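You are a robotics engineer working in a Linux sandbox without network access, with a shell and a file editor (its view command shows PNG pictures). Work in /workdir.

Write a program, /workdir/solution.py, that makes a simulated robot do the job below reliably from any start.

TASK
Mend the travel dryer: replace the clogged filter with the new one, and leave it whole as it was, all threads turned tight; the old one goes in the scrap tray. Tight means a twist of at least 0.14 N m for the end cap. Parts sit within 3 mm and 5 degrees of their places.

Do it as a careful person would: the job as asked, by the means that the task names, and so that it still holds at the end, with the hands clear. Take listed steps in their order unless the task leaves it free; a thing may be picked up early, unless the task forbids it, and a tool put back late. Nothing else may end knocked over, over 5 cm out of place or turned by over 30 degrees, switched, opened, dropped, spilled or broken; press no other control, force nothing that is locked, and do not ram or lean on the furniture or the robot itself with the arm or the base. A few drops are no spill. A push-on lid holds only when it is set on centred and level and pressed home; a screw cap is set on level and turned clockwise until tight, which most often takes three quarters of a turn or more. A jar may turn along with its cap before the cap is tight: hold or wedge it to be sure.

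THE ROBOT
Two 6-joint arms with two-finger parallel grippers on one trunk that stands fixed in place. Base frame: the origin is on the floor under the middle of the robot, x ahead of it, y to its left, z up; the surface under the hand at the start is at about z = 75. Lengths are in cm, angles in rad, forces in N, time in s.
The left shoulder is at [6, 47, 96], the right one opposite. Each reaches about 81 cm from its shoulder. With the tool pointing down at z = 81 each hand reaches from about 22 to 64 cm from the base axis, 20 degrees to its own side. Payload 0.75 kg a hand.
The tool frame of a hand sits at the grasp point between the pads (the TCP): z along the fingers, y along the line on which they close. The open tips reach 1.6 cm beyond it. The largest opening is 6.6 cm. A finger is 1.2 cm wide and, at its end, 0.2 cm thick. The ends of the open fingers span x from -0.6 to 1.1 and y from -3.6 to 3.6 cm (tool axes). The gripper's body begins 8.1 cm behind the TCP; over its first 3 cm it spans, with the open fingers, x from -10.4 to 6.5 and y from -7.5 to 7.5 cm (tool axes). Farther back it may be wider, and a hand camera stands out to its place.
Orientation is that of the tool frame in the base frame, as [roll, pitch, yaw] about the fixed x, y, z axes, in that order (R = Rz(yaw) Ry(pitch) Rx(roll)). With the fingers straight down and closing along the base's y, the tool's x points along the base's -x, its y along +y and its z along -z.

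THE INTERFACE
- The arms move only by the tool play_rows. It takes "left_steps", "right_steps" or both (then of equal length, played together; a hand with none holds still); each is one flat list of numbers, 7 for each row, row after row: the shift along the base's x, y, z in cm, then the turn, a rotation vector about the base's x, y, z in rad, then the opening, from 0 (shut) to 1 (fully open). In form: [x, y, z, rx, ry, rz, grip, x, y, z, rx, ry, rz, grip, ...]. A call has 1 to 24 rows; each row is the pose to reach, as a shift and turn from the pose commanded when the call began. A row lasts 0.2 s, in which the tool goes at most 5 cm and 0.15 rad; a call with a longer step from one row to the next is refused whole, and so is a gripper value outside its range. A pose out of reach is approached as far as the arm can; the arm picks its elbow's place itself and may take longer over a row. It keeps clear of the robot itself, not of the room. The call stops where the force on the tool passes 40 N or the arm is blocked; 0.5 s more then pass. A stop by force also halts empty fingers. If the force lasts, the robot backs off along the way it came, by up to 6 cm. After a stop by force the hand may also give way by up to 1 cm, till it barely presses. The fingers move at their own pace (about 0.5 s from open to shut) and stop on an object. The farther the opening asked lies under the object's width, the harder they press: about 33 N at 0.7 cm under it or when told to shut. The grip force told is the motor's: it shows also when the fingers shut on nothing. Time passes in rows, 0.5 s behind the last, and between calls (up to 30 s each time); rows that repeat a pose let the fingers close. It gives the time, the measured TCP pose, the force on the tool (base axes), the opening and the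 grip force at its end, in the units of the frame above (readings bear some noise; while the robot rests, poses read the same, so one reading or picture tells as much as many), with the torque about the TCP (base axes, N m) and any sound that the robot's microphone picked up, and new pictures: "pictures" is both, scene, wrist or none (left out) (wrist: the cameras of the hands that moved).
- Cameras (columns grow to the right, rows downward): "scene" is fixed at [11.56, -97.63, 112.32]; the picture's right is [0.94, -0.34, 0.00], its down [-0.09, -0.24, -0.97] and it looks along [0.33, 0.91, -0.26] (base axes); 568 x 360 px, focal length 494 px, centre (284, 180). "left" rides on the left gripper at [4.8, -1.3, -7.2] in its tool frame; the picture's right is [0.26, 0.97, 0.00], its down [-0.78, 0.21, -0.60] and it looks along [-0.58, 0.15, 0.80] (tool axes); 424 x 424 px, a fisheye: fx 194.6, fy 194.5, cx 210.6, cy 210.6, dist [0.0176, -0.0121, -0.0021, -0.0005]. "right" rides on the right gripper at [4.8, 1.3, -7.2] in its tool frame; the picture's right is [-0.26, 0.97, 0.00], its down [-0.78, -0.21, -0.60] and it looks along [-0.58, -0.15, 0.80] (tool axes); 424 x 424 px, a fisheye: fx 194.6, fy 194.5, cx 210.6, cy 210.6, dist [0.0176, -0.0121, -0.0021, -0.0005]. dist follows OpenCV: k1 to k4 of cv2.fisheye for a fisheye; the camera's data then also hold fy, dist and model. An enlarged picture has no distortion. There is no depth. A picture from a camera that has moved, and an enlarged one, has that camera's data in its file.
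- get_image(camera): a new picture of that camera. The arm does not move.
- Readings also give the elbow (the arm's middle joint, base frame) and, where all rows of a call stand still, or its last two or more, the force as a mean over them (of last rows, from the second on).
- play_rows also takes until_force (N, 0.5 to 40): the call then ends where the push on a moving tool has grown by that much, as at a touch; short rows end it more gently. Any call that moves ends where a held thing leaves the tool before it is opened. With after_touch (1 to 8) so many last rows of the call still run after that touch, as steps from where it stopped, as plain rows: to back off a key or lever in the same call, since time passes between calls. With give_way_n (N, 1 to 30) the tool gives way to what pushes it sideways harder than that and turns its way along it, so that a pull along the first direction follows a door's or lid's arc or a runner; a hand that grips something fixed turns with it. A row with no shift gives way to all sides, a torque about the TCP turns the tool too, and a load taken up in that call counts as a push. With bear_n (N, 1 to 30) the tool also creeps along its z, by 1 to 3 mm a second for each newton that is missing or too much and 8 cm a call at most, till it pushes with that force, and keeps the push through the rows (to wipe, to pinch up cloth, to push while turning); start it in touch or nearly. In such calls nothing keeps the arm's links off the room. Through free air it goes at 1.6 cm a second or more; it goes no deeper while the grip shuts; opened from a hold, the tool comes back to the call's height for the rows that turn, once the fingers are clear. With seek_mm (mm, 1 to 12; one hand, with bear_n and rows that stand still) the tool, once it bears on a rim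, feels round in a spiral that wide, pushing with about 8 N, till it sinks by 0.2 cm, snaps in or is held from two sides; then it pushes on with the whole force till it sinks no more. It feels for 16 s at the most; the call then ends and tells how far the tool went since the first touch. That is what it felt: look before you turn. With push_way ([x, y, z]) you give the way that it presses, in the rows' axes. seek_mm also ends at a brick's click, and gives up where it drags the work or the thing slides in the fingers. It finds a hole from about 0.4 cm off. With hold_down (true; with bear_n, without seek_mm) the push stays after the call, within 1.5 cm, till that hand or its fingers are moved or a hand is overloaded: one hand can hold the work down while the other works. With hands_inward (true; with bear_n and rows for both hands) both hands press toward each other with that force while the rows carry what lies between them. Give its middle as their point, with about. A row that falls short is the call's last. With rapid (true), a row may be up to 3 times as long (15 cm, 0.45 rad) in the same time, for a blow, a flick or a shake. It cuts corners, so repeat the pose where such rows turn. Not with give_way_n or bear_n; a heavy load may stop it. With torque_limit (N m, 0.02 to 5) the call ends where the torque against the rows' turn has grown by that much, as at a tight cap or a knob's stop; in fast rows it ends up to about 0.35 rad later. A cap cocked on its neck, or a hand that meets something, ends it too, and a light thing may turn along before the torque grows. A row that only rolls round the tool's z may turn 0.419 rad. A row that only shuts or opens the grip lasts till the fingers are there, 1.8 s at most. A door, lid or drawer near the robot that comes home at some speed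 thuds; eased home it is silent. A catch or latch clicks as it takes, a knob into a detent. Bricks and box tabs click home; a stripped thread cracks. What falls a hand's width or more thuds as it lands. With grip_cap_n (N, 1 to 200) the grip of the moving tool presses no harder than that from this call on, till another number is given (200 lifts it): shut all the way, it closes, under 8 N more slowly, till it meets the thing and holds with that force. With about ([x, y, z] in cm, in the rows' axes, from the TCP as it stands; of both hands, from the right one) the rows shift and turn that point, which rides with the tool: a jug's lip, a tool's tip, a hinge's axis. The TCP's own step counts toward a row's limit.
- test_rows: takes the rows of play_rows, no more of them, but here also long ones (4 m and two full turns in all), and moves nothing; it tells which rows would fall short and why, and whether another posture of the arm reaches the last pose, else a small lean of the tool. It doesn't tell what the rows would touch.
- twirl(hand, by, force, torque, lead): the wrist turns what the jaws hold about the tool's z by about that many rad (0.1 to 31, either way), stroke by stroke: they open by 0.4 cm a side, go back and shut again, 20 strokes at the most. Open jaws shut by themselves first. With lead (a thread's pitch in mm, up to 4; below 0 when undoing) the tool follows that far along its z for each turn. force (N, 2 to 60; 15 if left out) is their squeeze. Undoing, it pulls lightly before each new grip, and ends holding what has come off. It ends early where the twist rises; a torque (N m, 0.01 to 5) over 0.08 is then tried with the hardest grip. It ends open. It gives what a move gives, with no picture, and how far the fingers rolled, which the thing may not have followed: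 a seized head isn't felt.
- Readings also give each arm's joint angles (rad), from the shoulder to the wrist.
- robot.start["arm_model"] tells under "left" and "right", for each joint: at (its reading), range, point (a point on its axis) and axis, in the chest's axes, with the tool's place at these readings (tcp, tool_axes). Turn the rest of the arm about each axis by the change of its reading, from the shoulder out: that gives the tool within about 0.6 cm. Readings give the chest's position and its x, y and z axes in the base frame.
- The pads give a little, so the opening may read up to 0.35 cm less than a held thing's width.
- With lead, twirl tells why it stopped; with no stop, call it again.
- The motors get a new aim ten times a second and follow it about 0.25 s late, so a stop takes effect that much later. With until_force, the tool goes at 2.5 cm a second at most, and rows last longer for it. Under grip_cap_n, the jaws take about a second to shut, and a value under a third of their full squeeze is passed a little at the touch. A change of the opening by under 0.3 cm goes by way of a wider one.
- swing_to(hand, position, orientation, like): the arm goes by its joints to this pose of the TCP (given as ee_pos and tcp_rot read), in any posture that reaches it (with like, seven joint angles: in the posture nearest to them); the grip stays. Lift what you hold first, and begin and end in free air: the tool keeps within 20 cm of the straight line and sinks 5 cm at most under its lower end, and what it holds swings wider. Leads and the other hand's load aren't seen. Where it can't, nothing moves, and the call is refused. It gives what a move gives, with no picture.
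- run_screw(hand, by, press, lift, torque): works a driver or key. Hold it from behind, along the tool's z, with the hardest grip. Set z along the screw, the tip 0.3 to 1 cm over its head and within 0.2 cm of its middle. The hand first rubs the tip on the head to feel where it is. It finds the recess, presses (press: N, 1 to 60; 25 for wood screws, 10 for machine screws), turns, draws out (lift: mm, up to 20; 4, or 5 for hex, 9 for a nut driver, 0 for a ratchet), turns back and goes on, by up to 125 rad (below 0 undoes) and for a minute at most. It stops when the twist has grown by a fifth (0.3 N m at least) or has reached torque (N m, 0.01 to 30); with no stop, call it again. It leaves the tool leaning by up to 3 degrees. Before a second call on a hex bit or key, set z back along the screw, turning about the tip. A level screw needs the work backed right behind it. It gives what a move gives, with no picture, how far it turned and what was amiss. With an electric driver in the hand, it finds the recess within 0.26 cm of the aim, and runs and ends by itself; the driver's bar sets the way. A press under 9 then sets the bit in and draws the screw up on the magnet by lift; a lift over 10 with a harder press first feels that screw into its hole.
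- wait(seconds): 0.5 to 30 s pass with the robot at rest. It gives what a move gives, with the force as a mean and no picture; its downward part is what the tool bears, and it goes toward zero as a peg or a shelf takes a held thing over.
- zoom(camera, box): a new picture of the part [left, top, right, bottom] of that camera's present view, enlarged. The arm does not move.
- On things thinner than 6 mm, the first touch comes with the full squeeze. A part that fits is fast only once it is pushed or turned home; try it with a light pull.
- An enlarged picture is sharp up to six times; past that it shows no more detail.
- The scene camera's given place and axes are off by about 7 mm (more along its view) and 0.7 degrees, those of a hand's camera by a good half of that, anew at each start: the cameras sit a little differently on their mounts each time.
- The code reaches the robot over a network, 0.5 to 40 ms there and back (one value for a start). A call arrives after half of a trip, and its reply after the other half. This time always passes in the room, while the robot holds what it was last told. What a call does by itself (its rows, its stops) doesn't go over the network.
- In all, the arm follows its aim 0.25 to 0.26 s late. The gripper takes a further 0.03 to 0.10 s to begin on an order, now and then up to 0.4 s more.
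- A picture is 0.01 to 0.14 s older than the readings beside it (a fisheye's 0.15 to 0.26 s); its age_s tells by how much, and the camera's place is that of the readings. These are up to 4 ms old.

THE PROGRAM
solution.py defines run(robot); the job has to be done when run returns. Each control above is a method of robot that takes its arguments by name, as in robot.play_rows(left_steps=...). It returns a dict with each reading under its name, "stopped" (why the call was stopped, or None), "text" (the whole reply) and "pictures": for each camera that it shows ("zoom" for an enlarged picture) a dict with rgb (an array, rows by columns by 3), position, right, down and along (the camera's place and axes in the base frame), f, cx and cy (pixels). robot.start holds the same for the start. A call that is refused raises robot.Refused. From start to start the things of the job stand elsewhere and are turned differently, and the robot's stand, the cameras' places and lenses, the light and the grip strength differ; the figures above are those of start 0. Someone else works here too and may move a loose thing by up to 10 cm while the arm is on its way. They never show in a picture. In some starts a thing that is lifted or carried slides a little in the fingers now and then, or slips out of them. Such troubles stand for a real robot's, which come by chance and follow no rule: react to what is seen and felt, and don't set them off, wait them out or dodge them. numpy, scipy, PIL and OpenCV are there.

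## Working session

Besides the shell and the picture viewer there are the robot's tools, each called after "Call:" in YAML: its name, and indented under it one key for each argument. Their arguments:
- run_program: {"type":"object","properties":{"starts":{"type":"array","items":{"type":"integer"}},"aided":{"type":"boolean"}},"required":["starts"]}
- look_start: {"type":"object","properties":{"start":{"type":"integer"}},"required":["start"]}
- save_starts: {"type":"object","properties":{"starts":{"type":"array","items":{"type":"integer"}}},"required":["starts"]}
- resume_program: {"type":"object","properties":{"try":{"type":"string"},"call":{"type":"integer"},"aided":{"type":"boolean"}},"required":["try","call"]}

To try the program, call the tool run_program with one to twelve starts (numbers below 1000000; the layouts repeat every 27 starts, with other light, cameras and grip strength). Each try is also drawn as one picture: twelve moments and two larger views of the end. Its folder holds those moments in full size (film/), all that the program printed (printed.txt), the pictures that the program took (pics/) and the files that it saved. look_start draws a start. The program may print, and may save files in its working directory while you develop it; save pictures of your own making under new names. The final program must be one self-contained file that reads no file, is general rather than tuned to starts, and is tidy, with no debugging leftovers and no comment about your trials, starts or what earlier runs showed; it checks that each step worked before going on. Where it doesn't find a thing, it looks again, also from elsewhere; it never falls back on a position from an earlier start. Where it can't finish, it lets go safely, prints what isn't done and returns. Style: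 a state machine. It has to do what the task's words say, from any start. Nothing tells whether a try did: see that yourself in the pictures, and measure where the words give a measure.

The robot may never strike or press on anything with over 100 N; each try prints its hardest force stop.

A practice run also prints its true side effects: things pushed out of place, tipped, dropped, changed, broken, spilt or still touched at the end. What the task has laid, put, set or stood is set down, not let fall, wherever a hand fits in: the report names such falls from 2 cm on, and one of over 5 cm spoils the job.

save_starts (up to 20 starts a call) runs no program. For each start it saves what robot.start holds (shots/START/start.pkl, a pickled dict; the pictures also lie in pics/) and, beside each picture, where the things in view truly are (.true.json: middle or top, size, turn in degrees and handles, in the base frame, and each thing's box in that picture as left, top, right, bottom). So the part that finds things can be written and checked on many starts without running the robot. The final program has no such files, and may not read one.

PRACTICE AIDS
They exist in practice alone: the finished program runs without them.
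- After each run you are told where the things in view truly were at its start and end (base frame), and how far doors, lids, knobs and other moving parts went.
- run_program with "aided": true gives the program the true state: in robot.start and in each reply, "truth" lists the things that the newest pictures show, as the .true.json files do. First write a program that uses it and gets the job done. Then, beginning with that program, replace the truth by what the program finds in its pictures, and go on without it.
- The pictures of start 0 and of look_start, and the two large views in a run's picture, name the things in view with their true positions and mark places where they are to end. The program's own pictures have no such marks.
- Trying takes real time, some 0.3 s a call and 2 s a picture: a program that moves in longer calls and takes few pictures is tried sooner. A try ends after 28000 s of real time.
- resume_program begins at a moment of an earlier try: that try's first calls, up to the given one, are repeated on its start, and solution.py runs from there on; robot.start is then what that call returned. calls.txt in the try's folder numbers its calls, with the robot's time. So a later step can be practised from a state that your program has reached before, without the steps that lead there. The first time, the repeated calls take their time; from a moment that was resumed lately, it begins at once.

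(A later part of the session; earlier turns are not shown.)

```bash
cd /workdir; cat src/g_bench.py src/h_moves.py
```

```text
class Bench:
    """Both hands and what is known of the things on the table: ways, views and searches."""

    DISTANCE = 3.5

    def __init__(self, robot):
        self.link = Link(robot)
        self.left, self.right = Hand(self.link, "left"), Hand(self.link, "right")
        self.handle_yaw, self.tray = None, None
        self.neck_height, self.level_at_neck = TABLE + DRYER.height, LEVEL
        self.on_table = {}

    def obstacles(self, hand, but=None):
        """Balls that fill what this hand must keep clear of."""
        other = self.right if hand is self.left else self.left
        balls = [np.column_stack(other.balls(other.position, other.rotation))]
        if hand.neck is not None:
            balls += [[*hand.neck - depth * UP, 3.2] for depth in (0.3, 3, 6, 9, 12)]
            balls += [[*hand.neck - 19 * UP, 6.3]]
            balls += [[*hand.neck - 4.5 * UP + out * heading(self.handle_yaw), 2.1] for out in (5, 7.5, 10, 12.3)]
        balls += [[*top - UP * part.height / 2, part.radius + 0.3]
                  for part, top in self.on_table.items() if part is not but]
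        return np.vstack(balls)

    def gaps(self, hand, poses, but=None):
        """How near the hand comes to each of the obstacles at these poses."""
        obstacles = self.obstacles(hand, but)
        middles, radii = map(np.concatenate, zip(*(hand.balls(*pose) for pose in poses)))
        return (np.linalg.norm(middles[:, None] - obstacles[:, :3], axis=-1) - radii[:, None]).min(0) - obstacles[:, 3]

    def travel(self, hand, position, rotation):
        """Goes to a pose by the lowest way that keeps its distance from each obstacle. The way is
        left or ended no lower than level where the hand is close over one."""
        start, goal = ends = (hand.position, hand.rotation), (position, hand.eased(position, rotation))
        needed = np.minimum(self.DISTANCE, self.gaps(hand, ends) - 0.3)
        lowest = max([end[0][2] for end in ends if self.gaps(hand, [end]).min() < self.DISTANCE], default=0)
        choices = []
        for height in np.unique(np.maximum(lowest, (0, 86, 92, 97, 101, 105, 109))):
            way = [(at_height(place, height), hand.eased(at_height(place, height), turned))
                   for place, turned in ends if place[2] < height] + [goal]
            poses = [(a + part * (b - a), turn(part * turn_vector(after @ before.T)) @ before)
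                     for (a, before), (b, after) in zip([start] + way, way) for part in np.linspace(0, 1, 24)]
            shortfall = np.maximum(0, needed - self.gaps(hand, poses)).sum()
            choices.append((shortfall + 0.02 * len(choices), height, way))
        for pose in min(choices)[2]:
            hand.move(*pose, within=1.0)

    def rest(self, hand):
        self.travel(hand, hand.rest_position, TOOL_DOWN)

    def calibrate(self, hand):
        """Calibrates a camera, trying its fingers against several backgrounds."""
        for yaw, lean, out in ((0, 0.7, 0), (0, 1.0, 0), (-0.4, 0.85, 3), (0.4, 0.85, 3), (0, 0.5, 5)):
            hand.move([32 + out, 0, 110] + 21 * hand.outward, pointing(yaw, lean), 1.5)
            if hand.eye.calibrate():
                return
        raise Trouble(f"the {hand.side} camera does not make out its fingers")

    def views(self, hand, target):
        """Takes the hand to one place after another from which it sees the table round a point."""
        for x, out, z in ((-1, 9, 109), (9, 14, 108), (-1, -3, 110), (4, 24, 108), (12, 4, 104)):
            aside = np.clip(hand.outward @ target + out, 4, 55) * hand.outward
            self.travel(hand, aside + [np.clip(target[0] + x, 28, 44), 0, z], TOOL_DOWN)
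            yield hand.eye.look()

    def find_dryer(self):
        hand = self.left
        for picture in self.views(hand, [31, 9, TABLE] if hand.neck is None else hand.neck):
            for guess in DRYER.guesses(picture):
                fit = hand.see_dryer(*guess, 2.2)
                if fit and abs(fit.position[2] - TABLE - DRYER.height) < 2.5:
                    hand.neck = self.right.neck = at_height(fit.position, TABLE + DRYER.height)
                    self.handle_yaw = bearing(fit.rotation[:, 0])
                    return
        raise Trouble("the dryer is not to be seen standing on the table")

    def note_neck(self, neck):
        """Keeps the neck's height and the left hand's lean over it, for use when no part shows them."""
        self.left.neck, self.neck_height, self.level_at_neck = neck, neck[2], self.left.correction

    def topmost(self):
        """What is uppermost on the dryer, and its pose."""
        hand = self.left
        hand.correction, hand.neck = self.level_at_neck, at_height(hand.neck, self.neck_height)
        things = [thing for thing in (CAP, CAGE, BORE, SEATED_FILTER) if thing not in self.on_table]
        for offset, raised in (([-1, 0, 7.5], 0), ([0, 3, 7.5], 0), ([-1, 0, 9], 1.5), ([0, 3, 10], 3.0)):
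            self.travel(hand, hand.neck + offset, TOOL_DOWN)
            picture, found, best = hand.eye.look(), None, Fit(hand.neck, LEVEL)
            for thing in things:
                if best.share < 0.8 and not (raised and thing is BORE):
                    fit = hand.find(thing, hand.neck + (thing.seat + raised) * UP, 3.0, picture, thing is not BORE)
                    found, best = (thing, fit) if fit and fit.share > best.share else (found, best)
            if found:
                hand.neck = at_height(best.position, self.neck_height)
                return found, best
        raise Trouble("the top of the dryer is not to be made out")

    def find_tray(self):
        hand = self.right
        for picture in self.views(hand, [35, -18, TABLE] if self.tray is None else self.tray):
            if self.see_tray(picture):
                return
        raise Trouble("the scrap tray is not to be seen")

    def see_tray(self, picture):
        for guess in TRAY.guesses(picture):
            fit = measure(picture, TRAY, *guess, 1.2, (1.5, 1.5, 1.0, 0.02, 0.02, 0.15), self.right.covers())
            if fit.share > TRAY.sure:
                self.tray = fit.position
                return True
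        return False

    def sightings(self, hand, part):
        """Where a part seems to stand on the table, view after view, and how surely: less so beside another part."""
        others = [top for other, top in self.on_table.items() if other is not part]
        area = [34, 0, TABLE + part.height] + 16 * hand.outward
        for picture in self.views(hand, self.on_table.get(part, hand.neck + 14 * hand.outward)):
            for middle, clearness in find_circles(picture, area, 34, part.circle, 6):
                alone = min([apart(middle, top) for top in others] + [5.0])
                if clearness > 0.4 and 18 < middle[0] < 58 and apart(middle, hand.neck) > 7 and alone > 2.5:
                    fit = hand.see_circle(part, middle)
                    if fit:
                        yield at_height(fit.position, middle[2]), fit.share - 0.1 * (5.0 - alone)

    def find_part(self, hand, part):
        best = 0.0
        for top, share in self.sightings(hand, part):
            if share > best:
                self.on_table[part], best = top, share
            if best > part.sure:
                break
        if not best:
            raise Trouble(f"the {part.name} is not to be seen standing on the table")

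    def free_spot(self):
        """The handiest place on the bare mat to the left of the dryer."""
        hand, ground = self.left, at_height(self.left.neck, TABLE)
        self.travel(hand, np.array([44.0, min(ground[1] + 19, 38.0), 102.0]), TOOL_DOWN)
        picture, grid = hand.eye.look(), level_grid([34, ground[1] + 18, TABLE], 24, 2)
        pixels = picture.project(grid)
        colours = picture.sample(pixels, cv2.GaussianBlur(picture.rgb, (0, 0), 1.0))
        grey = colours.mean(-1)
        mat = np.median(grey[np.linalg.norm(grid - ground - [2, 14, 0], axis=-1) < 9])
        strange = (grey > 1.7 * mat + 10) | (grey < 0.4 * mat) | (np.ptp(colours, axis=-1) > 0.3 * grey + 8)
        clutter = cv2.blur(np.float32(strange | ~picture.shows(pixels)), (21, 21), borderType=cv2.BORDER_REPLICATE)
        cost = 60 * clutter + 0.2 * np.linalg.norm(grid - ground - [0, 17, 0], axis=-1)
        too_near = [27.5 - grid[..., 0], grid[..., 0] - 41, ground[1] + 8 - grid[..., 1]]
        for place, distance in [(ground, 14.0)] + [(top, 9.5) for top in self.on_table.values()]:
            too_near.append(distance - np.linalg.norm(grid[..., :2] - place[:2], axis=-1))
        cost += 2 * np.maximum(0, too_near).sum(0)
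        return grid.reshape(-1, 3)[cost.argmin()]

    def grip_rotation(self, hand, part, top):
        """The most upright grip on a part that is within reach and clear of other things, and its clearance."""
        choices = []
        for lean in (0.0, 0.35, 0.55, 0.7, 0.85):
            for swivel in np.radians(np.arange(-84, 85, 12)):
                yaw = bearing(top - hand.shoulder) + swivel
                rotation = pointing(yaw, lean)
                poses = [(hand.grip_position(part, top, rotation) + height * UP, rotation) for height in (0, 3, 6)]
                if hand.stretch(*poses[1]) < hand.WRIST_REACH + 0.5:
                    room = min(2.0, self.gaps(hand, poses, part).min())
                    cost = 3 * lean + 0.4 * abs(swivel if lean else yaw) + (hand.strain(*poses[0]) if lean else 0)
                    choices.append((room - cost, yaw, lean, room))
        if not choices:
            raise Trouble(f"the {part.name} is out of the {hand.side} hand's reach")
        _, yaw, lean, room = max(choices)
        return pointing(yaw, lean), room

    def setting_rotation(self, hand, foot):
        """The rotation for standing the load on a point that keeps the hand clear of other things."""
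        choices = []
        for swivel in np.radians(np.arange(-84, 85, 12)):
            yaw = bearing(foot - hand.shoulder) + swivel
            rotation = turn(UP * (yaw - bearing(-hand.rotation[:, 0]))) @ hand.rotation
            poses = [hand.pose_for_load(foot + height * UP, rotation) for height in (0, 3, 6)]
            cost = 0.4 * abs(swivel) + max(hand.strain(*pose) for pose in poses)
            choices.append((min(3.0, self.gaps(hand, poses).min()) - cost, yaw, rotation))
        return max(choices)[2]


class Worker(Bench):
    """The moves that the job is made of."""

    PITCH = 0.3
    STROKE = 2.85
    TIGHT = 0.14
    WRIST_FRICTION = 0.14

    def __init__(self, robot):
        super().__init__(robot)
        self.holding, self.way_back, self.cap_from_handle = False, [], None

    def hold_poses(self, rotation_in_handle):
        """The right hand's poses far from the handle, near it and on it."""
        frame = turn(UP * self.handle_yaw)
        rotation, above = frame @ rotation_in_handle, frame @ np.cross([1, 0, 0], -rotation_in_handle[:, 1])
        grip = self.right.neck + frame @ [11.3, 0, -DRYER.HANDLE_DEPTH] + 0.3 * above
        return [(grip + back * frame[:, 0] + up * above, rotation) for back, up in ((7, 9), (2, 6), (0, 0))]

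    def hold_grip(self):
        """A grip on the handle that the right arm reaches, and the arm's posture in front of it."""
        hand = self.right
        for lean, roll in ((1.15, 0), (1.15, 0.3), (1.15, -0.3), (1.1, 0.55), (1.1, -0.55), (1.0, 0.8), (1.0, -0.8)):
            grip = turn([roll, 0, 0]) @ pointing(math.pi, lean)
            poses = self.hold_poses(grip)
            postures = [hand.posture(*poses[0], wrist)
                        for wrist in ((0, -0.8), (1.2, -0.8), (-1.2, -0.8), (1.2, 1), (-1.2, 1))]
            postures = [angles for angles in postures if angles is not None and abs(angles[5]) < 2.4]
            if postures and all(hand.stretch(*pose) < hand.WRIST_REACH for pose in poses):
                return grip, min(postures, key=lambda angles: norm(angles - hand.angles))
        raise Trouble("the handle is out of the right hand's reach")

    def sight_dryer(self, across, gain=1.0):
        """Looks where the dryer stands as the right hand has it, and levels that hand by it."""
        hand = self.right
        fit = hand.see_dryer(hand.neck, self.handle_yaw, across)
        if not fit:
            raise Trouble("the dryer is not in front of the right hand")
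        hand.neck, self.handle_yaw = hand.level_by(fit, gain), bearing(fit.rotation[:, 0])

    def hold(self):
        """The right hand takes the handle's end, well away from the switch."""
        hand = self.right
        if self.holding:
            return
        if self.left.position[1] < self.left.neck[1] + 13:
            self.rest(self.left)
        self.rest(hand)
        hand.neck = self.left.neck
        grip, posture = self.hold_grip()
        hand.swing_to(*self.hold_poses(grip)[0], posture)
        self.way_back = self.hold_poses(grip)[:1]
        for step, across in enumerate((5.5, 1.0)):
            hand.move(*self.hold_poses(grip)[step], within=0.6)
            self.sight_dryer(across, 0.5 if step else 1.0)
        self.way_back = self.hold_poses(grip)[1::-1]
        hand.move(*self.hold_poses(grip)[2], within=0.15, pace=1.0, tries=3)
        hand.set_opening(0, grip_cap_n=200)
        self.holding = True
        if not 2.7 < hand.opening < 3.7:
            raise Trouble("the right hand did not get hold of the handle")

    def release(self):
        hand = self.right
        if self.way_back:
            hand.set_opening(FULL_OPENING)
            self.holding = False
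            while self.way_back:
                hand.move(*self.way_back.pop(0), within=1.0, pace=1.5)
            hand.swing_to(hand.rest_position, TOOL_DOWN, hand.posture(hand.rest_position, TOOL_DOWN))

    def come_over(self, hand, part, top):
        """Brings the open hand over a part; returns the grip's rotation."""
        rotation, room = self.grip_rotation(hand, part, top)
        if room < 1.0 and self.holding and top[2] < TABLE + 8:
            self.rest(hand)
            self.release()
            rotation, _ = self.grip_rotation(hand, part, top)
        self.travel(hand, hand.grip_position(part, top, rotation) + (part.bite + 4.5) * UP, rotation)
        return rotation

    def see_on_dryer(self, hand, part):
        """The pose of the dryer's topmost part. The right hand goes by the teal body to find it."""
        body = hand is self.right and hand.see_dryer(hand.neck, self.handle_yaw, 4.5)
        if body:
            sight = body.position - hand.camera
            neck = hand.camera + sight * (hand.neck[2] - hand.camera[2]) / sight[2]
            fit = hand.see(part, neck + part.seat * UP, 0.9, 0.08, 1.4)
            if fit:
                return fit
        return hand.find(part, hand.neck + part.seat * UP, 4.0)

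    def over_dryer(self, hand, part):
        """Brings the open hand over the dryer's topmost part; returns its top and the grip's rotation."""
        rotation = self.come_over(hand, part, hand.neck + part.seat * UP)
        for step in ([0, 0, 0], [-2.5, 0, 0], [2.5, 2.5, 1.5]):
            hand.move(hand.position + step, hand.eased(hand.position + step, rotation), within=1.0)
            fit = self.see_on_dryer(hand, part)
            if fit:
                top = hand.level_by(fit)
                hand.neck = at_height(top, hand.neck[2])
                return top, rotation
        raise Trouble(f"the {part.name} is not where it was")

    def grip_on_dryer(self, hand, part, showing):
        top = hand.close_in(showing, *self.over_dryer(hand, showing))
        hand.neck = top - part.seat * UP
        hand.clasp(part, top)

    def lift_off(self, hand, beneath):
        """Lifts the load, which may slide in the fingers, till its foot is clear of the thing beneath it."""
        start, top = hand.position, hand.neck + beneath.seat * UP
        for _ in range(4):
            rise = max(0.5, top[2] + 2.2 - hand.load_foot()[2])
            stopped = hand.glide(hand.position + rise * UP, hand.rotation, pace=0.4)["stopped"]
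            hand.check_load()
            clear = hand.load_foot()[2] > top[2] + 1.2
            if clear or stopped:
                break
        if clear and not self.holding:
            left_behind = hand.see(beneath, top, 1.0)
            clear = left_behind and left_behind.position[2] < top[2] + 1.2
        if not clear:
            hand.move(start, hand.rotation, within=0.3, pace=0.4, tries=2)
            raise Trouble(f"the {hand.load.name} does not come off the dryer")

    def lift_from_table(self, hand, part):
        """Comes over a part, anew if it stands elsewhere than was thought, and picks it up."""
        seen = part in self.on_table
        for _ in range(5):
            if not seen:
                self.find_part(hand, part)
            expected = self.on_table[part]
            rotation = self.come_over(hand, part, expected)
            seen = hand.find(part, expected, 4.0)
            if seen:
                self.on_table[part] = hand.level_by(seen)
                if apart(self.on_table[part], expected) < 1.2:
                    hand.clasp(part, hand.close_in(part, self.on_table[part], rotation))
                    del self.on_table[part]
                    hand.glide(hand.position + 3.5 * UP, rotation, pace=1.0, settle=1)
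                    return
        raise Trouble(f"the {part.name} is not where it was seen")

    def set_down(self, hand, foot):
        """Stands the load on a surface; returns where its top is then."""
        rotation = self.setting_rotation(hand, foot)
        self.travel(hand, *hand.pose_for_load(foot + 4.0 * UP, rotation))
        hand.check_load()
        hand.move(*hand.pose_for_load(foot + 1.3 * UP, rotation), within=0.4, pace=1.0)
        hand.bear_down(4)
        top = hand.load_pose()[0]
        hand.let_go()
        return top

    def park(self):
        part = self.left.load
        self.on_table[part] = self.set_down(self.left, self.free_spot())

    def see_neck(self, across, showing=None):
        """Sees the left hand's load and the neck in one picture; False if the neck doesn't show."""
        hand = self.left
        corners = np.vstack([hand.load.corners_at(*hand.load_pose()), COLLAR.corners_at(hand.neck)])
        picture = hand.picture_of(corners, across - 0.5)
        if not (hand.check_load(picture, showing) or hand.check_load(None, showing)):
            raise Trouble(f"the {hand.load.name} does not lie in the fingers as it should")
        fit = measure(picture, COLLAR, hand.neck, LEVEL, across, (2, 2, 0.02, 1e-4, 1e-4, 1e-4), hand.covers(), 0)
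        if fit.share > COLLAR.sure:
            hand.neck = at_height(fit.position, self.neck_height)
        return fit.share > COLLAR.sure

    def foot_from_neck(self, showing=None):
        """The way from the neck to the foot of the left hand's load, as seen now."""
        if not self.see_neck(0.8, showing):
            raise Trouble("the dryer's neck is lost from sight")
        return self.left.load_foot() - self.left.neck

    def hover(self, height):
        """Carries the load to a place over the dryer from which the neck shows beside it."""
        hand = self.left
        hand.correction, hand.neck = self.level_at_neck, at_height(hand.neck, self.neck_height)
        for ahead in (0.0, 1.6, -1.6):
            pose = hand.pose_for_load(hand.neck + [ahead, 0, height], TOOL_DOWN)
            self.travel(hand, *pose)
            hand.move(*pose, within=0.4, tries=1)
            if self.see_neck(2.2):
                return
        raise Trouble("the dryer's neck is not to be seen")

    def line_up(self, height, within):
        """Brings the load's foot onto the dryer's axis, this high over the neck."""
        hand = self.left
        for _ in range(4):
            hand.glide(*hand.pose_for_load(hand.neck + height * UP, TOOL_DOWN), pace=0.8)
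            if norm(self.foot_from_neck()[:2]) < within:
                return

    def put_on_dryer(self):
        """Sets the left hand's load in its place on the dryer, and keeps hold of it."""
        hand, part = self.left, self.left.load
        showing = SEATED_FILTER if isinstance(part, Filter) else part
        beneath = {SEATED_FILTER: BORE, CAGE: SEATED_FILTER, CAP: CAGE}[showing]
        self.hold()
        self.hover(beneath.seat + 3.0)
        self.line_up(beneath.seat + 1.2, 0.2 if beneath.seat > part.entry else 0.8)
        for _ in range(5):
            self.line_up(part.entry + 0.4, 0.11)
            hand.glide(*hand.pose_for_load(hand.neck + (part.entry - 0.8) * UP, TOOL_DOWN), pace=0.15)
            entered = self.foot_from_neck(showing)[2] < part.entry - 0.15
            if entered and degrees_between(hand.load_pose()[1][:, 2], UP) < 5:
                hand.bear_down(5)
                if hand.load_is_home():
                    return
            hand.glide(hand.position + UP, hand.rotation, pace=0.4)
        raise Trouble(f"the {part.name} does not go into its place")

    def lift_askew(self, part, showing, fit):
        """Grips a part that lies askew on the dryer along its own axis, turns it upright about the
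        highest point of its foot, so that it is not wedged any more, and lifts it."""
        hand = self.left
        for height in (5.0, 2.5, 2.0, 0.0, 0.0):
            rotation = turn(swing(UP, fit.axis)) @ TOOL_DOWN
            hand.move(fit.position + (height + 1.9 - part.bite) * fit.axis, rotation, 0.12, pace=0.8, tries=2)
            fit = hand.see(showing, fit.position, 0.8, 0.08, rotation=fit.rotation)
            if not fit:
                raise Trouble(f"the {part.name} is not under the left hand")
        hand.clasp(part, fit.position, fit.rotation)
        foot = hand.load_foot() + part.radius * norm(fit.axis[:2]) * UP
        for rise in (0.4, 3.0):
            hand.glide(*hand.pose_for_load(foot + rise * UP, hand.rotation), pace=0.4, spin_pace=0.04)

    def sits_right(self, part):
        """Looks whether the part that the left hand has let go sits level and all the way down."""
        hand = self.left
        top = at_height(hand.position, self.neck_height + part.seat)
        fit = hand.see(part, top, 0.8, 0.15) or hand.see(part, top, 1.8, 0.15, 0.8)
        return fit and fit.lean < 4.5 and fit.position[2] - top[2] < 0.3

    def take_cap(self, top, angle):
        """Grips the cap on the dryer with the wrist rolled to this angle."""
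        hand = self.left
        hand.roll_to(angle)
        hand.clasp(CAP, hand.close_in(CAP, top, hand.upright()))
        self.cap_from_handle = hand.position - self.right.position

    def turn_cap(self, by, **options):
        """Turns the held cap counterclockwise, following its thread; False if the turn was stopped."""
        hand = self.left
        position, rotation = hand.position, hand.upright()
        for angle in np.linspace(0, by, math.ceil(abs(by) / 1.45) + 1)[1:]:
            rise = self.PITCH * angle / (2 * math.pi)
            if hand.glide(position + rise * UP, turn(angle * UP) @ rotation, settle=1, **options)["stopped"]:
                return False
        return True

    def cap_is_tight(self):
        """Turns on degree by degree and feels whether the cap stands a twist well over the one asked for."""
        for _ in range(14):
            self.left.play([np.r_[0, 0, 0, -0.015 * UP]] * 2)
            if self.left.reading("torque")[2] > 2 * self.TIGHT + self.WRIST_FRICTION:
                return True
        return False

    def cap_comes_off(self):
        """Lifts the cap by steps, each aimed anew at the dryer's axis lest it drag the cage along,
        and feels by the hand on the handle whether the dryer stays behind."""
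        hand, start, held = self.left, self.left.position, self.right.position
        for _ in range(4):
            axis = self.right.position + self.cap_from_handle
            hand.glide(at_height(axis, hand.position[2] + 0.55), hand.rotation, pace=0.2)
        if (hand.position - start)[2] - (self.right.position - held)[2] > 1.1:
            return True
        hand.move(start, hand.rotation, within=0.1, pace=0.25, tries=2)
        return False

    def draw_cap(self):
        """Undoes the cap by a stroke under a light pull, so that it rises where its thread ends."""
        hand, start = self.left, self.left.position
        for _ in range(8):
            reply = hand.glide(at_height(start, hand.position[2]), turn(self.STROKE / 4 * UP) @ hand.upright(),
                               settle=0, bear_n=1, push_way=[0, 0, 1], torque_limit=0.45)
            if reply["stopped"] or hand.position[2] > start[2] + 0.7:
                break
        return self.cap_comes_off()
```

```bash
cd /workdir; cat src/i_job.py src/e_eye.py src/dbg.py
```

```text
class Job(Worker):
    """The state machine. Each state does one step, checks it, and names the next."""

    MOST_TROUBLES = 8
    MISHAPS = (Trouble, ValueError, cv2.error)

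    def __init__(self, robot):
        super().__init__(robot)
        self.emptied = self.scrapped = self.mended = False
        self.strokes = 0

    def prepare(self):
        self.calibrate(self.right)
        self.rest(self.right)
        self.calibrate(self.left)
        return self.take_stock

    def take_stock(self):
        """Finds the dryer and the new filter, and frees the hands."""
        self.find_dryer()
        if self.left.load:
            self.park()
        if self.right.load:
            return self.scrap_old_filter
        if self.mended:
            return self.finish
        if not self.emptied and NEW_FILTER not in self.on_table:
            self.find_part(self.left, NEW_FILTER)
        return self.inspect

    def inspect(self):
        """Looks how far the dryer is taken apart, and goes on from there."""
        topmost, fit = self.topmost()
        askew = fit.lean > 6 or fit.position[2] > self.neck_height + topmost.seat + 1.0
        if askew and self.strokes and topmost is not BORE:
            return self.clear_askew_part
        return self.state_for(topmost)

    def state_for(self, topmost):
        if self.emptied or topmost is BORE:
            return {BORE: self.insert_new_filter, SEATED_FILTER: self.put_cage_back,
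                    CAGE: self.put_cap_back, CAP: self.tighten_cap}[topmost]
        return {CAP: self.unscrew_cap, CAGE: self.remove_cage, SEATED_FILTER: self.remove_old_filter}[topmost]

    def clear_askew_part(self):
        """Sets an askew filter straight in the neck; an askew cap or cage goes on the table."""
        self.hold()
        topmost, fit = self.topmost()
        if topmost is SEATED_FILTER:
            self.lift_askew(NEW_FILTER if self.emptied else OLD_FILTER, topmost, fit)
            self.put_on_dryer()
            self.left.let_go()
        elif topmost is not BORE:
            self.lift_askew(topmost, topmost, fit)
            self.park()
            return self.inspect
        return self.state_for(topmost)

    def unscrew_cap(self):
        hand = self.left
        self.hold()
        top, _ = self.over_dryer(hand, CAP)
        if not self.strokes:
            self.note_neck(top - CAP.seat * UP)
        for _ in range(6):
            self.take_cap(top, -self.STROKE)
            self.strokes += 1
            if self.strokes <= 2:
                self.turn_cap(2 * self.STROKE)
            elif self.strokes > 3 and self.cap_comes_off() or self.draw_cap():
                self.lift_off(hand, CAGE)
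                hand.roll_to(0.9)
                self.park()
                return self.inspect
            top = hand.load_pose()[0]
            hand.let_go()
        raise Trouble("the end cap does not come off")

    def remove_cage(self):
        hand = self.left
        self.hold()
        self.grip_on_dryer(hand, CAGE, CAGE)
        self.note_neck(hand.neck)
        self.lift_off(hand, SEATED_FILTER)
        self.park()
        return self.remove_old_filter

    def remove_old_filter(self):
        hand = self.right
        self.rest(self.left)
        self.release()
        self.find_tray()
        hand.neck = self.left.neck
        self.grip_on_dryer(hand, OLD_FILTER, SEATED_FILTER)
        self.lift_off(hand, BORE)
        return self.scrap_old_filter

    def scrap_old_filter(self):
        hand = self.right
        self.travel(hand, *hand.pose_for_load(self.tray + 9.0 * UP, self.setting_rotation(hand, self.tray)))
        if not self.see_tray(hand.eye.look()):
            self.find_tray()
        top = self.on_table[OLD_FILTER] = self.set_down(hand, self.tray)
        stands = hand.see(OLD_FILTER, top)
        hand.move(hand.position + 8.0 * UP, within=1.0)
        if not (stands and self.see_tray(hand.eye.look()) and apart(top, self.tray) < 3.2):
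            raise Trouble("the clogged filter does not stand in the tray")
        self.scrapped = True
        self.rest(hand)
        return self.finish if self.mended else self.insert_new_filter

    def fetch_old_filter(self):
        """Picks up the clogged filter where it has come to stand beside the tray."""
        self.find_tray()
        self.find_part(self.right, OLD_FILTER)
        self.scrapped = apart(self.on_table[OLD_FILTER], self.tray) < 5.0
        if self.scrapped:
            return self.finish
        self.lift_from_table(self.right, OLD_FILTER)
        return self.scrap_old_filter

    def insert_new_filter(self):
        self.hold()
        if self.topmost()[0] is not BORE:
            raise Trouble("the dryer's neck is not empty")
        self.emptied = True
        self.lift_from_table(self.left, NEW_FILTER)
        self.put_on_dryer()
        self.left.let_go()
        if not self.sits_right(SEATED_FILTER):
            raise Trouble("the new filter does not sit right")
        return self.put_cage_back

    def put_cage_back(self):
        self.lift_from_table(self.left, CAGE)
        self.put_on_dryer()
        self.left.let_go()
        if not self.sits_right(CAGE):
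            raise Trouble("the mesh cage does not sit right")
        return self.put_cap_back

    def put_cap_back(self):
        self.lift_from_table(self.left, CAP)
        self.put_on_dryer()
        return self.tighten_cap

    def tighten_cap(self):
        hand = self.left
        self.hold()
        top = None if hand.load else self.over_dryer(hand, CAP)[0]
        for _ in range(6):
            if not hand.load:
                self.take_cap(top, self.STROKE)
            stopped = not self.turn_cap(-hand.angles[5] - self.STROKE, torque_limit=self.TIGHT)
            tight, top = stopped and self.cap_is_tight(), hand.load_pose()[0]
            hand.let_go()
            if tight:
                hand.roll_to(0.9)
                self.mended = self.sits_right(CAP)
                return self.finish if self.mended else self.unscrew_cap
        raise Trouble("the end cap does not get tight")

    def finish(self):
        self.rest(self.left)
        self.release()
        self.rest(self.right)
        return None if self.scrapped else self.fetch_old_filter

    def recover(self):
        """Takes the hands away from the work; a part that is in its place on the dryer stays there."""
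        for hand in (self.left, self.right):
            if hand is self.right and self.way_back:
                self.release()
            elif not hand.load:
                hand.set_opening(FULL_OPENING)
            elif hand.load_is_home():
                hand.let_go()
            hand.glide(hand.position + 5.0 * UP, hand.rotation, pace=0.8)
            self.rest(hand)
        return self.take_stock

    def give_up(self):
        """Sets down what the hands hold and takes them clear."""
        steps = [self.park] if self.left.load else []
        steps += [self.scrap_old_filter] if self.right.load else []
        for step in steps + [self.recover]:
            try:
                step()
            except self.MISHAPS as trouble:
                print("Trouble:", trouble)

    def work(self):
        state, troubles = self.prepare, 0
        while state and troubles < self.MOST_TROUBLES:
            try:
                state = state()
            except self.MISHAPS as trouble:
                print("Trouble:", trouble)
                state, troubles = self.recover, troubles + 1
        if state:
            self.give_up()
        goals = (("take out the clogged filter", self.emptied or self.scrapped),
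                 ("put it in the scrap tray", self.scrapped),
                 ("put in the new filter and the mesh cage, and turn the end cap tight", self.mended),
                 ("take the hands clear", state is None))
        print("Not done:" if state else "Done:", "; ".join(goal for goal, done in goals if not (state and done)))


def run(robot):
    Job(robot).work()


def finger_edges(opening):
    """The straight edges of both fingers' outlines, in the tool frame."""
    lines = (([-2.347, 0.576, -4.0], [-0.273, 0.002, 1.779], 16, [0, -1, 0]),
             ([-0.19, 0.002, 1.782], [0.42, 0.005, 1.806], 6, [0, -1, 0]),
             ([0.784, 0.366, 1.4], [1.312, 1.481, -1.2], 14, [0, 1, 1]))
    parts = []
    for side in (1, -1):
        for first, last, count, outward in lines:
            first, last, mirror = np.array(first), np.array(last), np.array([1, side, 1])
            points = first + (last - first) * np.linspace(0.05, 0.95, count)[:, None] + [0, opening / 2, 0]
            parts.append(Edges(points * mirror, unit(last - first) * mirror, outward * mirror, 1, len(parts)))
    return Edges.joined(parts)


def finger_shapes(opening):
    """Corners of both fingers, in the tool frame."""
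    sections = ((1.8, -0.3, 0.45, 0.0, 0.25), (1.4, -0.45, 0.8, 0.0, 0.4), (-4.0, -2.4, 1.8, 0.0, 2.7))
    corners = np.array([[x, y + opening / 2, z]
                        for z, *xs, inner, outer in sections for x in xs for y in (inner, outer)])
    return [corners, corners * [1, -1, 1]]


class Eye:
    """A hand's camera. Its pictures are placed in the base frame by the arm's readings."""

    def __init__(self, link, arm):
        self.link, self.arm = link, arm
        self.lens = Picture(link.robot.start["pictures"][arm.side])
        self.place = (self.lens.place - arm.position) @ arm.rotation
        self.axes = turn(turn_vector(arm.rotation.T @ self.lens.axes))

    def placed(self, data):
        rotation = self.arm.rotation
        return Picture(data, self.arm.position + rotation @ self.place, rotation @ self.axes)

    def look(self):
        return self.placed(self.link.call("get_image", camera=self.arm.side)["pictures"][self.arm.side])

    def look_at(self, points, margin=8):
        """The most detailed picture that holds these points."""
        pixels = self.placed(self.lens.data).project(np.asarray(points))
        low, high = pixels.min(0), pixels.max(0)
        half = min(140, max(36, (high - low).max() / 2 + margin))
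        middle = np.clip((low + high) / 2, half, np.array(self.lens.grey.shape[::-1]) - half)
        box = [int(value) for value in (*(middle - half), *(middle + half))]
        data = self.link.call("zoom", camera=self.arm.side, box=box)["pictures"]["zoom"]
        return self.placed(data) if data["f"] > self.lens.focal[0] else self.look()

    def calibrate(self):
        """Corrects the camera's place on the hand by where the fingers appear."""
        position, rotation = self.arm.position, self.arm.rotation
        fingers = finger_edges(self.arm.opening)
        edges = fingers.placed(position, rotation)
        picture = self.look_at(edges.points, 22)
        shift, = best_shifts(picture, edges, shift_grid(picture, position, 1.0, 1.8, 0.1), 0.1, 1)
        fit = fit_edges(picture, fingers.placed, position, rotation, shift, 0.15, [0.5] * 3 + [0.006] * 3)
        if fit.share < 0.8 or min(fit.shares.values()) < 0.4:
            return False
        self.place = (picture.place - fit.position) @ fit.rotation
        self.axes = fit.rotation.T @ picture.axes
        return True




import pickle, traceback, time as _time
np.set_printoptions(precision=2, suppress=True, linewidth=200)
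LOG, FITS, LINKS, REAL = [], [], [], []
_call = Link.call
import builtins
LINES = []
def print(*a):
    line = " ".join(str(x) for x in a); LINES.append(line)
    if not line.startswith(" ") and " #" not in line[:24] and not line.startswith("cpu"): builtins.print(f"#{len(LOG)}", line[-400:] if not line.startswith("Done") else "Done")
def _said(reply):
    return " | ".join(l for l in reply["text"].split("\n") if l and not l.startswith(("left_", "right_", "chest", "time", "left joints", "right joints")))
def _logged(self, control, **kw):
    if not LINKS: LINKS.append(self)
    t0 = _time.time(); out = _call(self, control, **kw); REAL.append((control, _time.time() - t0, self.readings["time"]))
    LOG.append((len(LOG) + 1, control, kw, {k: v for k, v in self.readings.items() if k not in ("pictures", "arm_model")}))
    opts = {k: v for k, v in kw.items() if not k.endswith("_steps")}
    if control == "swing_to" or (control == "play_rows" and (opts or out["stopped"] or "sound" in out["text"] or "microphone" in out["text"])):
        s = kw.get("hand") or ("left" if "left_steps" in kw else "right"); r = self.readings
        print(f"    #{len(LOG)} t={r['time']:.0f} {s[0]} {opts if control == 'play_rows' else control} p={np.array(r[s + '_ee_pos'])} F={r[s + '_force']} T={r[s + '_torque']} w={r[s + '_gripper_width']} gf={r[s + '_gripper_force']} j6={r[s + '_joint angles'][6]} {_said(out)[:330]}")
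    return out
Link.call = _logged
def truth(name):
    for t in LINKS[0].readings.get("truth", []):
        if t["name"] == name and "centre" in t: return t
_measure = measure
def measure(picture, thing, position, rotation, across, trust, covers=(), deep=None):
    fit = _measure(picture, thing, position, rotation, across, trust, covers, deep)
    t = truth({"dryer": "cordless travel dryer", "empty neck": "cordless travel dryer", "dryer's neck": "cordless travel dryer", "filter in the neck": "new filter"}.get(thing.name, thing.name))
    extra = f"true {t['centre']} y{t['yaw']:.0f} t{t['tilt']}" if t else ""
    print(f"  #{len(LOG)} see {thing.name}: {fit.position} d={fit.position - position} tilt={np.degrees(fit.axis[:2]).round(1)} share={fit.share:.2f}" + (f" yaw={math.degrees(bearing(fit.rotation[:, 0])):.0f}" if thing is DRYER else ""), extra)
    ok, jpg = cv2.imencode(".png", np.asarray(picture.data["rgb"], np.uint8))
    FITS.append(dict(n=len(LOG), png=jpg, data={k: v for k, v in picture.data.items() if k != "rgb"}, place=picture.place, axes=picture.axes, thing=thing.name,
                     args=(position, rotation, across, trust, list(covers), deep), fit=(fit.position, fit.rotation, fit.share), truth=t))
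    return fit
def _trace(cls, name, show=None):
    f = getattr(cls, name)
    def g(self, *a, **k):
        print(f"{name} #{len(LOG)} t={LINKS[0].readings['time'] if LINKS else 0:.0f}", *[getattr(x, "name", getattr(x, "side", "")) for x in a if hasattr(x, "name") or hasattr(x, "side")])
        if show is None and isinstance(self, Job): STATES.append((len(LOG), name, _snapshot(self)))
        return f(self, *a, **k)
    g.__name__ = name; g.__doc__ = f.__doc__
    setattr(cls, name, g)
STATES = []
def _plain(v):
    if isinstance(v, Thing): return ("thing", v.name)
    if isinstance(v, dict): return {_plain(k): _plain(x) for k, x in v.items()}
    if isinstance(v, list): return [_plain(x) for x in v]
    return v
def _back(v):
    if isinstance(v, tuple) and len(v) == 2 and isinstance(v[0], str) and v[0] == "thing": return {t.name: t for t in (CAP, CAGE, OLD_FILTER, NEW_FILTER, BORE, SEATED_FILTER)}[v[1]]
    if isinstance(v, dict): return {_back(k): _back(x) for k, x in v.items()}
    if isinstance(v, list): return [_back(x) for x in v]
    return v
def _snapshot(job):
    pick = lambda o, skip: _plain({k: v for k, v in vars(o).items() if k not in skip and not callable(v)})
    return copy.deepcopy(dict(job=pick(job, ("link", "left", "right")), **{h.side: (pick(h, ("link", "eye")), h.eye.place, h.eye.axes) for h in (job.left, job.right)}))
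for _n in ("prepare", "take_stock", "inspect", "clear_askew_part", "unscrew_cap", "remove_cage", "remove_old_filter", "recover", "scrap_old_filter", "fetch_old_filter", "insert_new_filter", "put_cage_back", "put_cap_back", "tighten_cap", "finish"): _trace(Job, _n)
for _n in ("lift_off", "hold", "release", "park", "take_cap", "find_dryer", "find_part", "find_tray", "put_on_dryer", "lift_askew", "topmost"): _trace(Job, _n, 1)
_level = Hand.level_by
def _level_by(self, fit, gain=1.0):
    out = _level(self, fit, gain)
    if gain == 1: print("    lean", self.side, np.degrees(turn_vector(self.correction)).round(1), out)
    return out
Hand.level_by = _level_by
_cal = Eye.calibrate
def _calibrate(self):
    ok = _cal(self); print("  calibrate", self.arm.side, ok, self.place); return ok
Eye.calibrate = _calibrate
_check = Hand.check_load
def _check_load(self, *a):
    ok = _check(self, *a); print("    load", ok, self.load_position, np.degrees(self.load_rotation[:2, 2]).round(1), self.opening); return ok
Hand.check_load = _check_load
_neck = Job.foot_from_neck
def _look_at_neck(self, *a, **k):
    out = _neck(self, *a, **k); print("    off", out, np.degrees(self.left.load_pose()[1][:2, 2]).round(1), "F", self.left.reading("force")); return out
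Job.foot_from_neck = _look_at_neck
_travel = Job.travel
def _travelled(self, hand, position, rotation):
    way = [(hand.position, hand.rotation)]; move = hand.move
    def spy(p, r=None, **k): way.append((p, r)); return move(p, r, **k)
    hand.move = spy; obstacles = self.obstacles(hand); ends = self.gaps(hand, [way[0], (position, hand.eased(position, rotation))])
    try: _travel(self, hand, position, rotation)
    finally: del hand.move
    poses = [(a + t * (b - a), turn(t * turn_vector(B @ A.T)) @ A) for (a, A), (b, B) in zip(way, way[1:]) for t in np.linspace(0, 1, 24)]
    gaps = self.gaps(hand, poses); short = np.minimum(3.5, ends - 0.3) - gaps; k = short.argmax()
    print(f"    travel #{len(LOG)}", hand.side[0], bool(hand.load), *[p.round(0) for p, _ in way], f"short {short[k]:.1f} gap {gaps[k]:.1f} at", obstacles[k].round(0))
Job.travel = _travelled
Job.MOST_TROUBLES = 4
Job.MISHAPS = (Trouble,)
_play = Arm.play
def _played(self, rows, **o):
    out = _play(self, rows, **o)
    if len(rows) == 2 and rows[0][5] == -0.015: print("    twist", self.reading("torque"), self.angles[5])
    return out
Arm.play = _played
RESUME = None
def run(robot):
    try:
        if RESUME:
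            folder, state = RESUME; d = pickle.load(open(f"/workdir/runs/{folder}/log.pkl", "rb"))
            now = dict(robot.start); robot.start = d["start"]; job = Job(robot); job.link.readings.update(now); LINKS.append(job.link)
            snap = [s for n, name, s in d["states"] if name == state][0]; vars(job).update(_back(snap["job"]))
            for h in (job.left, job.right): vars(h).update(_back(snap[h.side][0])); h.eye.place, h.eye.axes = snap[h.side][1:]
            experiment(job, state)
        else:
            Job(robot).work()
    except Exception:
        print(traceback.format_exc()[-900:])
    print("cpu", round(_time.process_time()), "calls", len(LOG))
    open("debug.txt", "w").write("\n".join(LINES))
    pickle.dump(dict(log=LOG, fits=FITS, real=REAL, states=STATES, start=robot.start), open("log.pkl", "wb"))
def experiment(job, state):
    state = getattr(job, state)
    while state: state = state()
```

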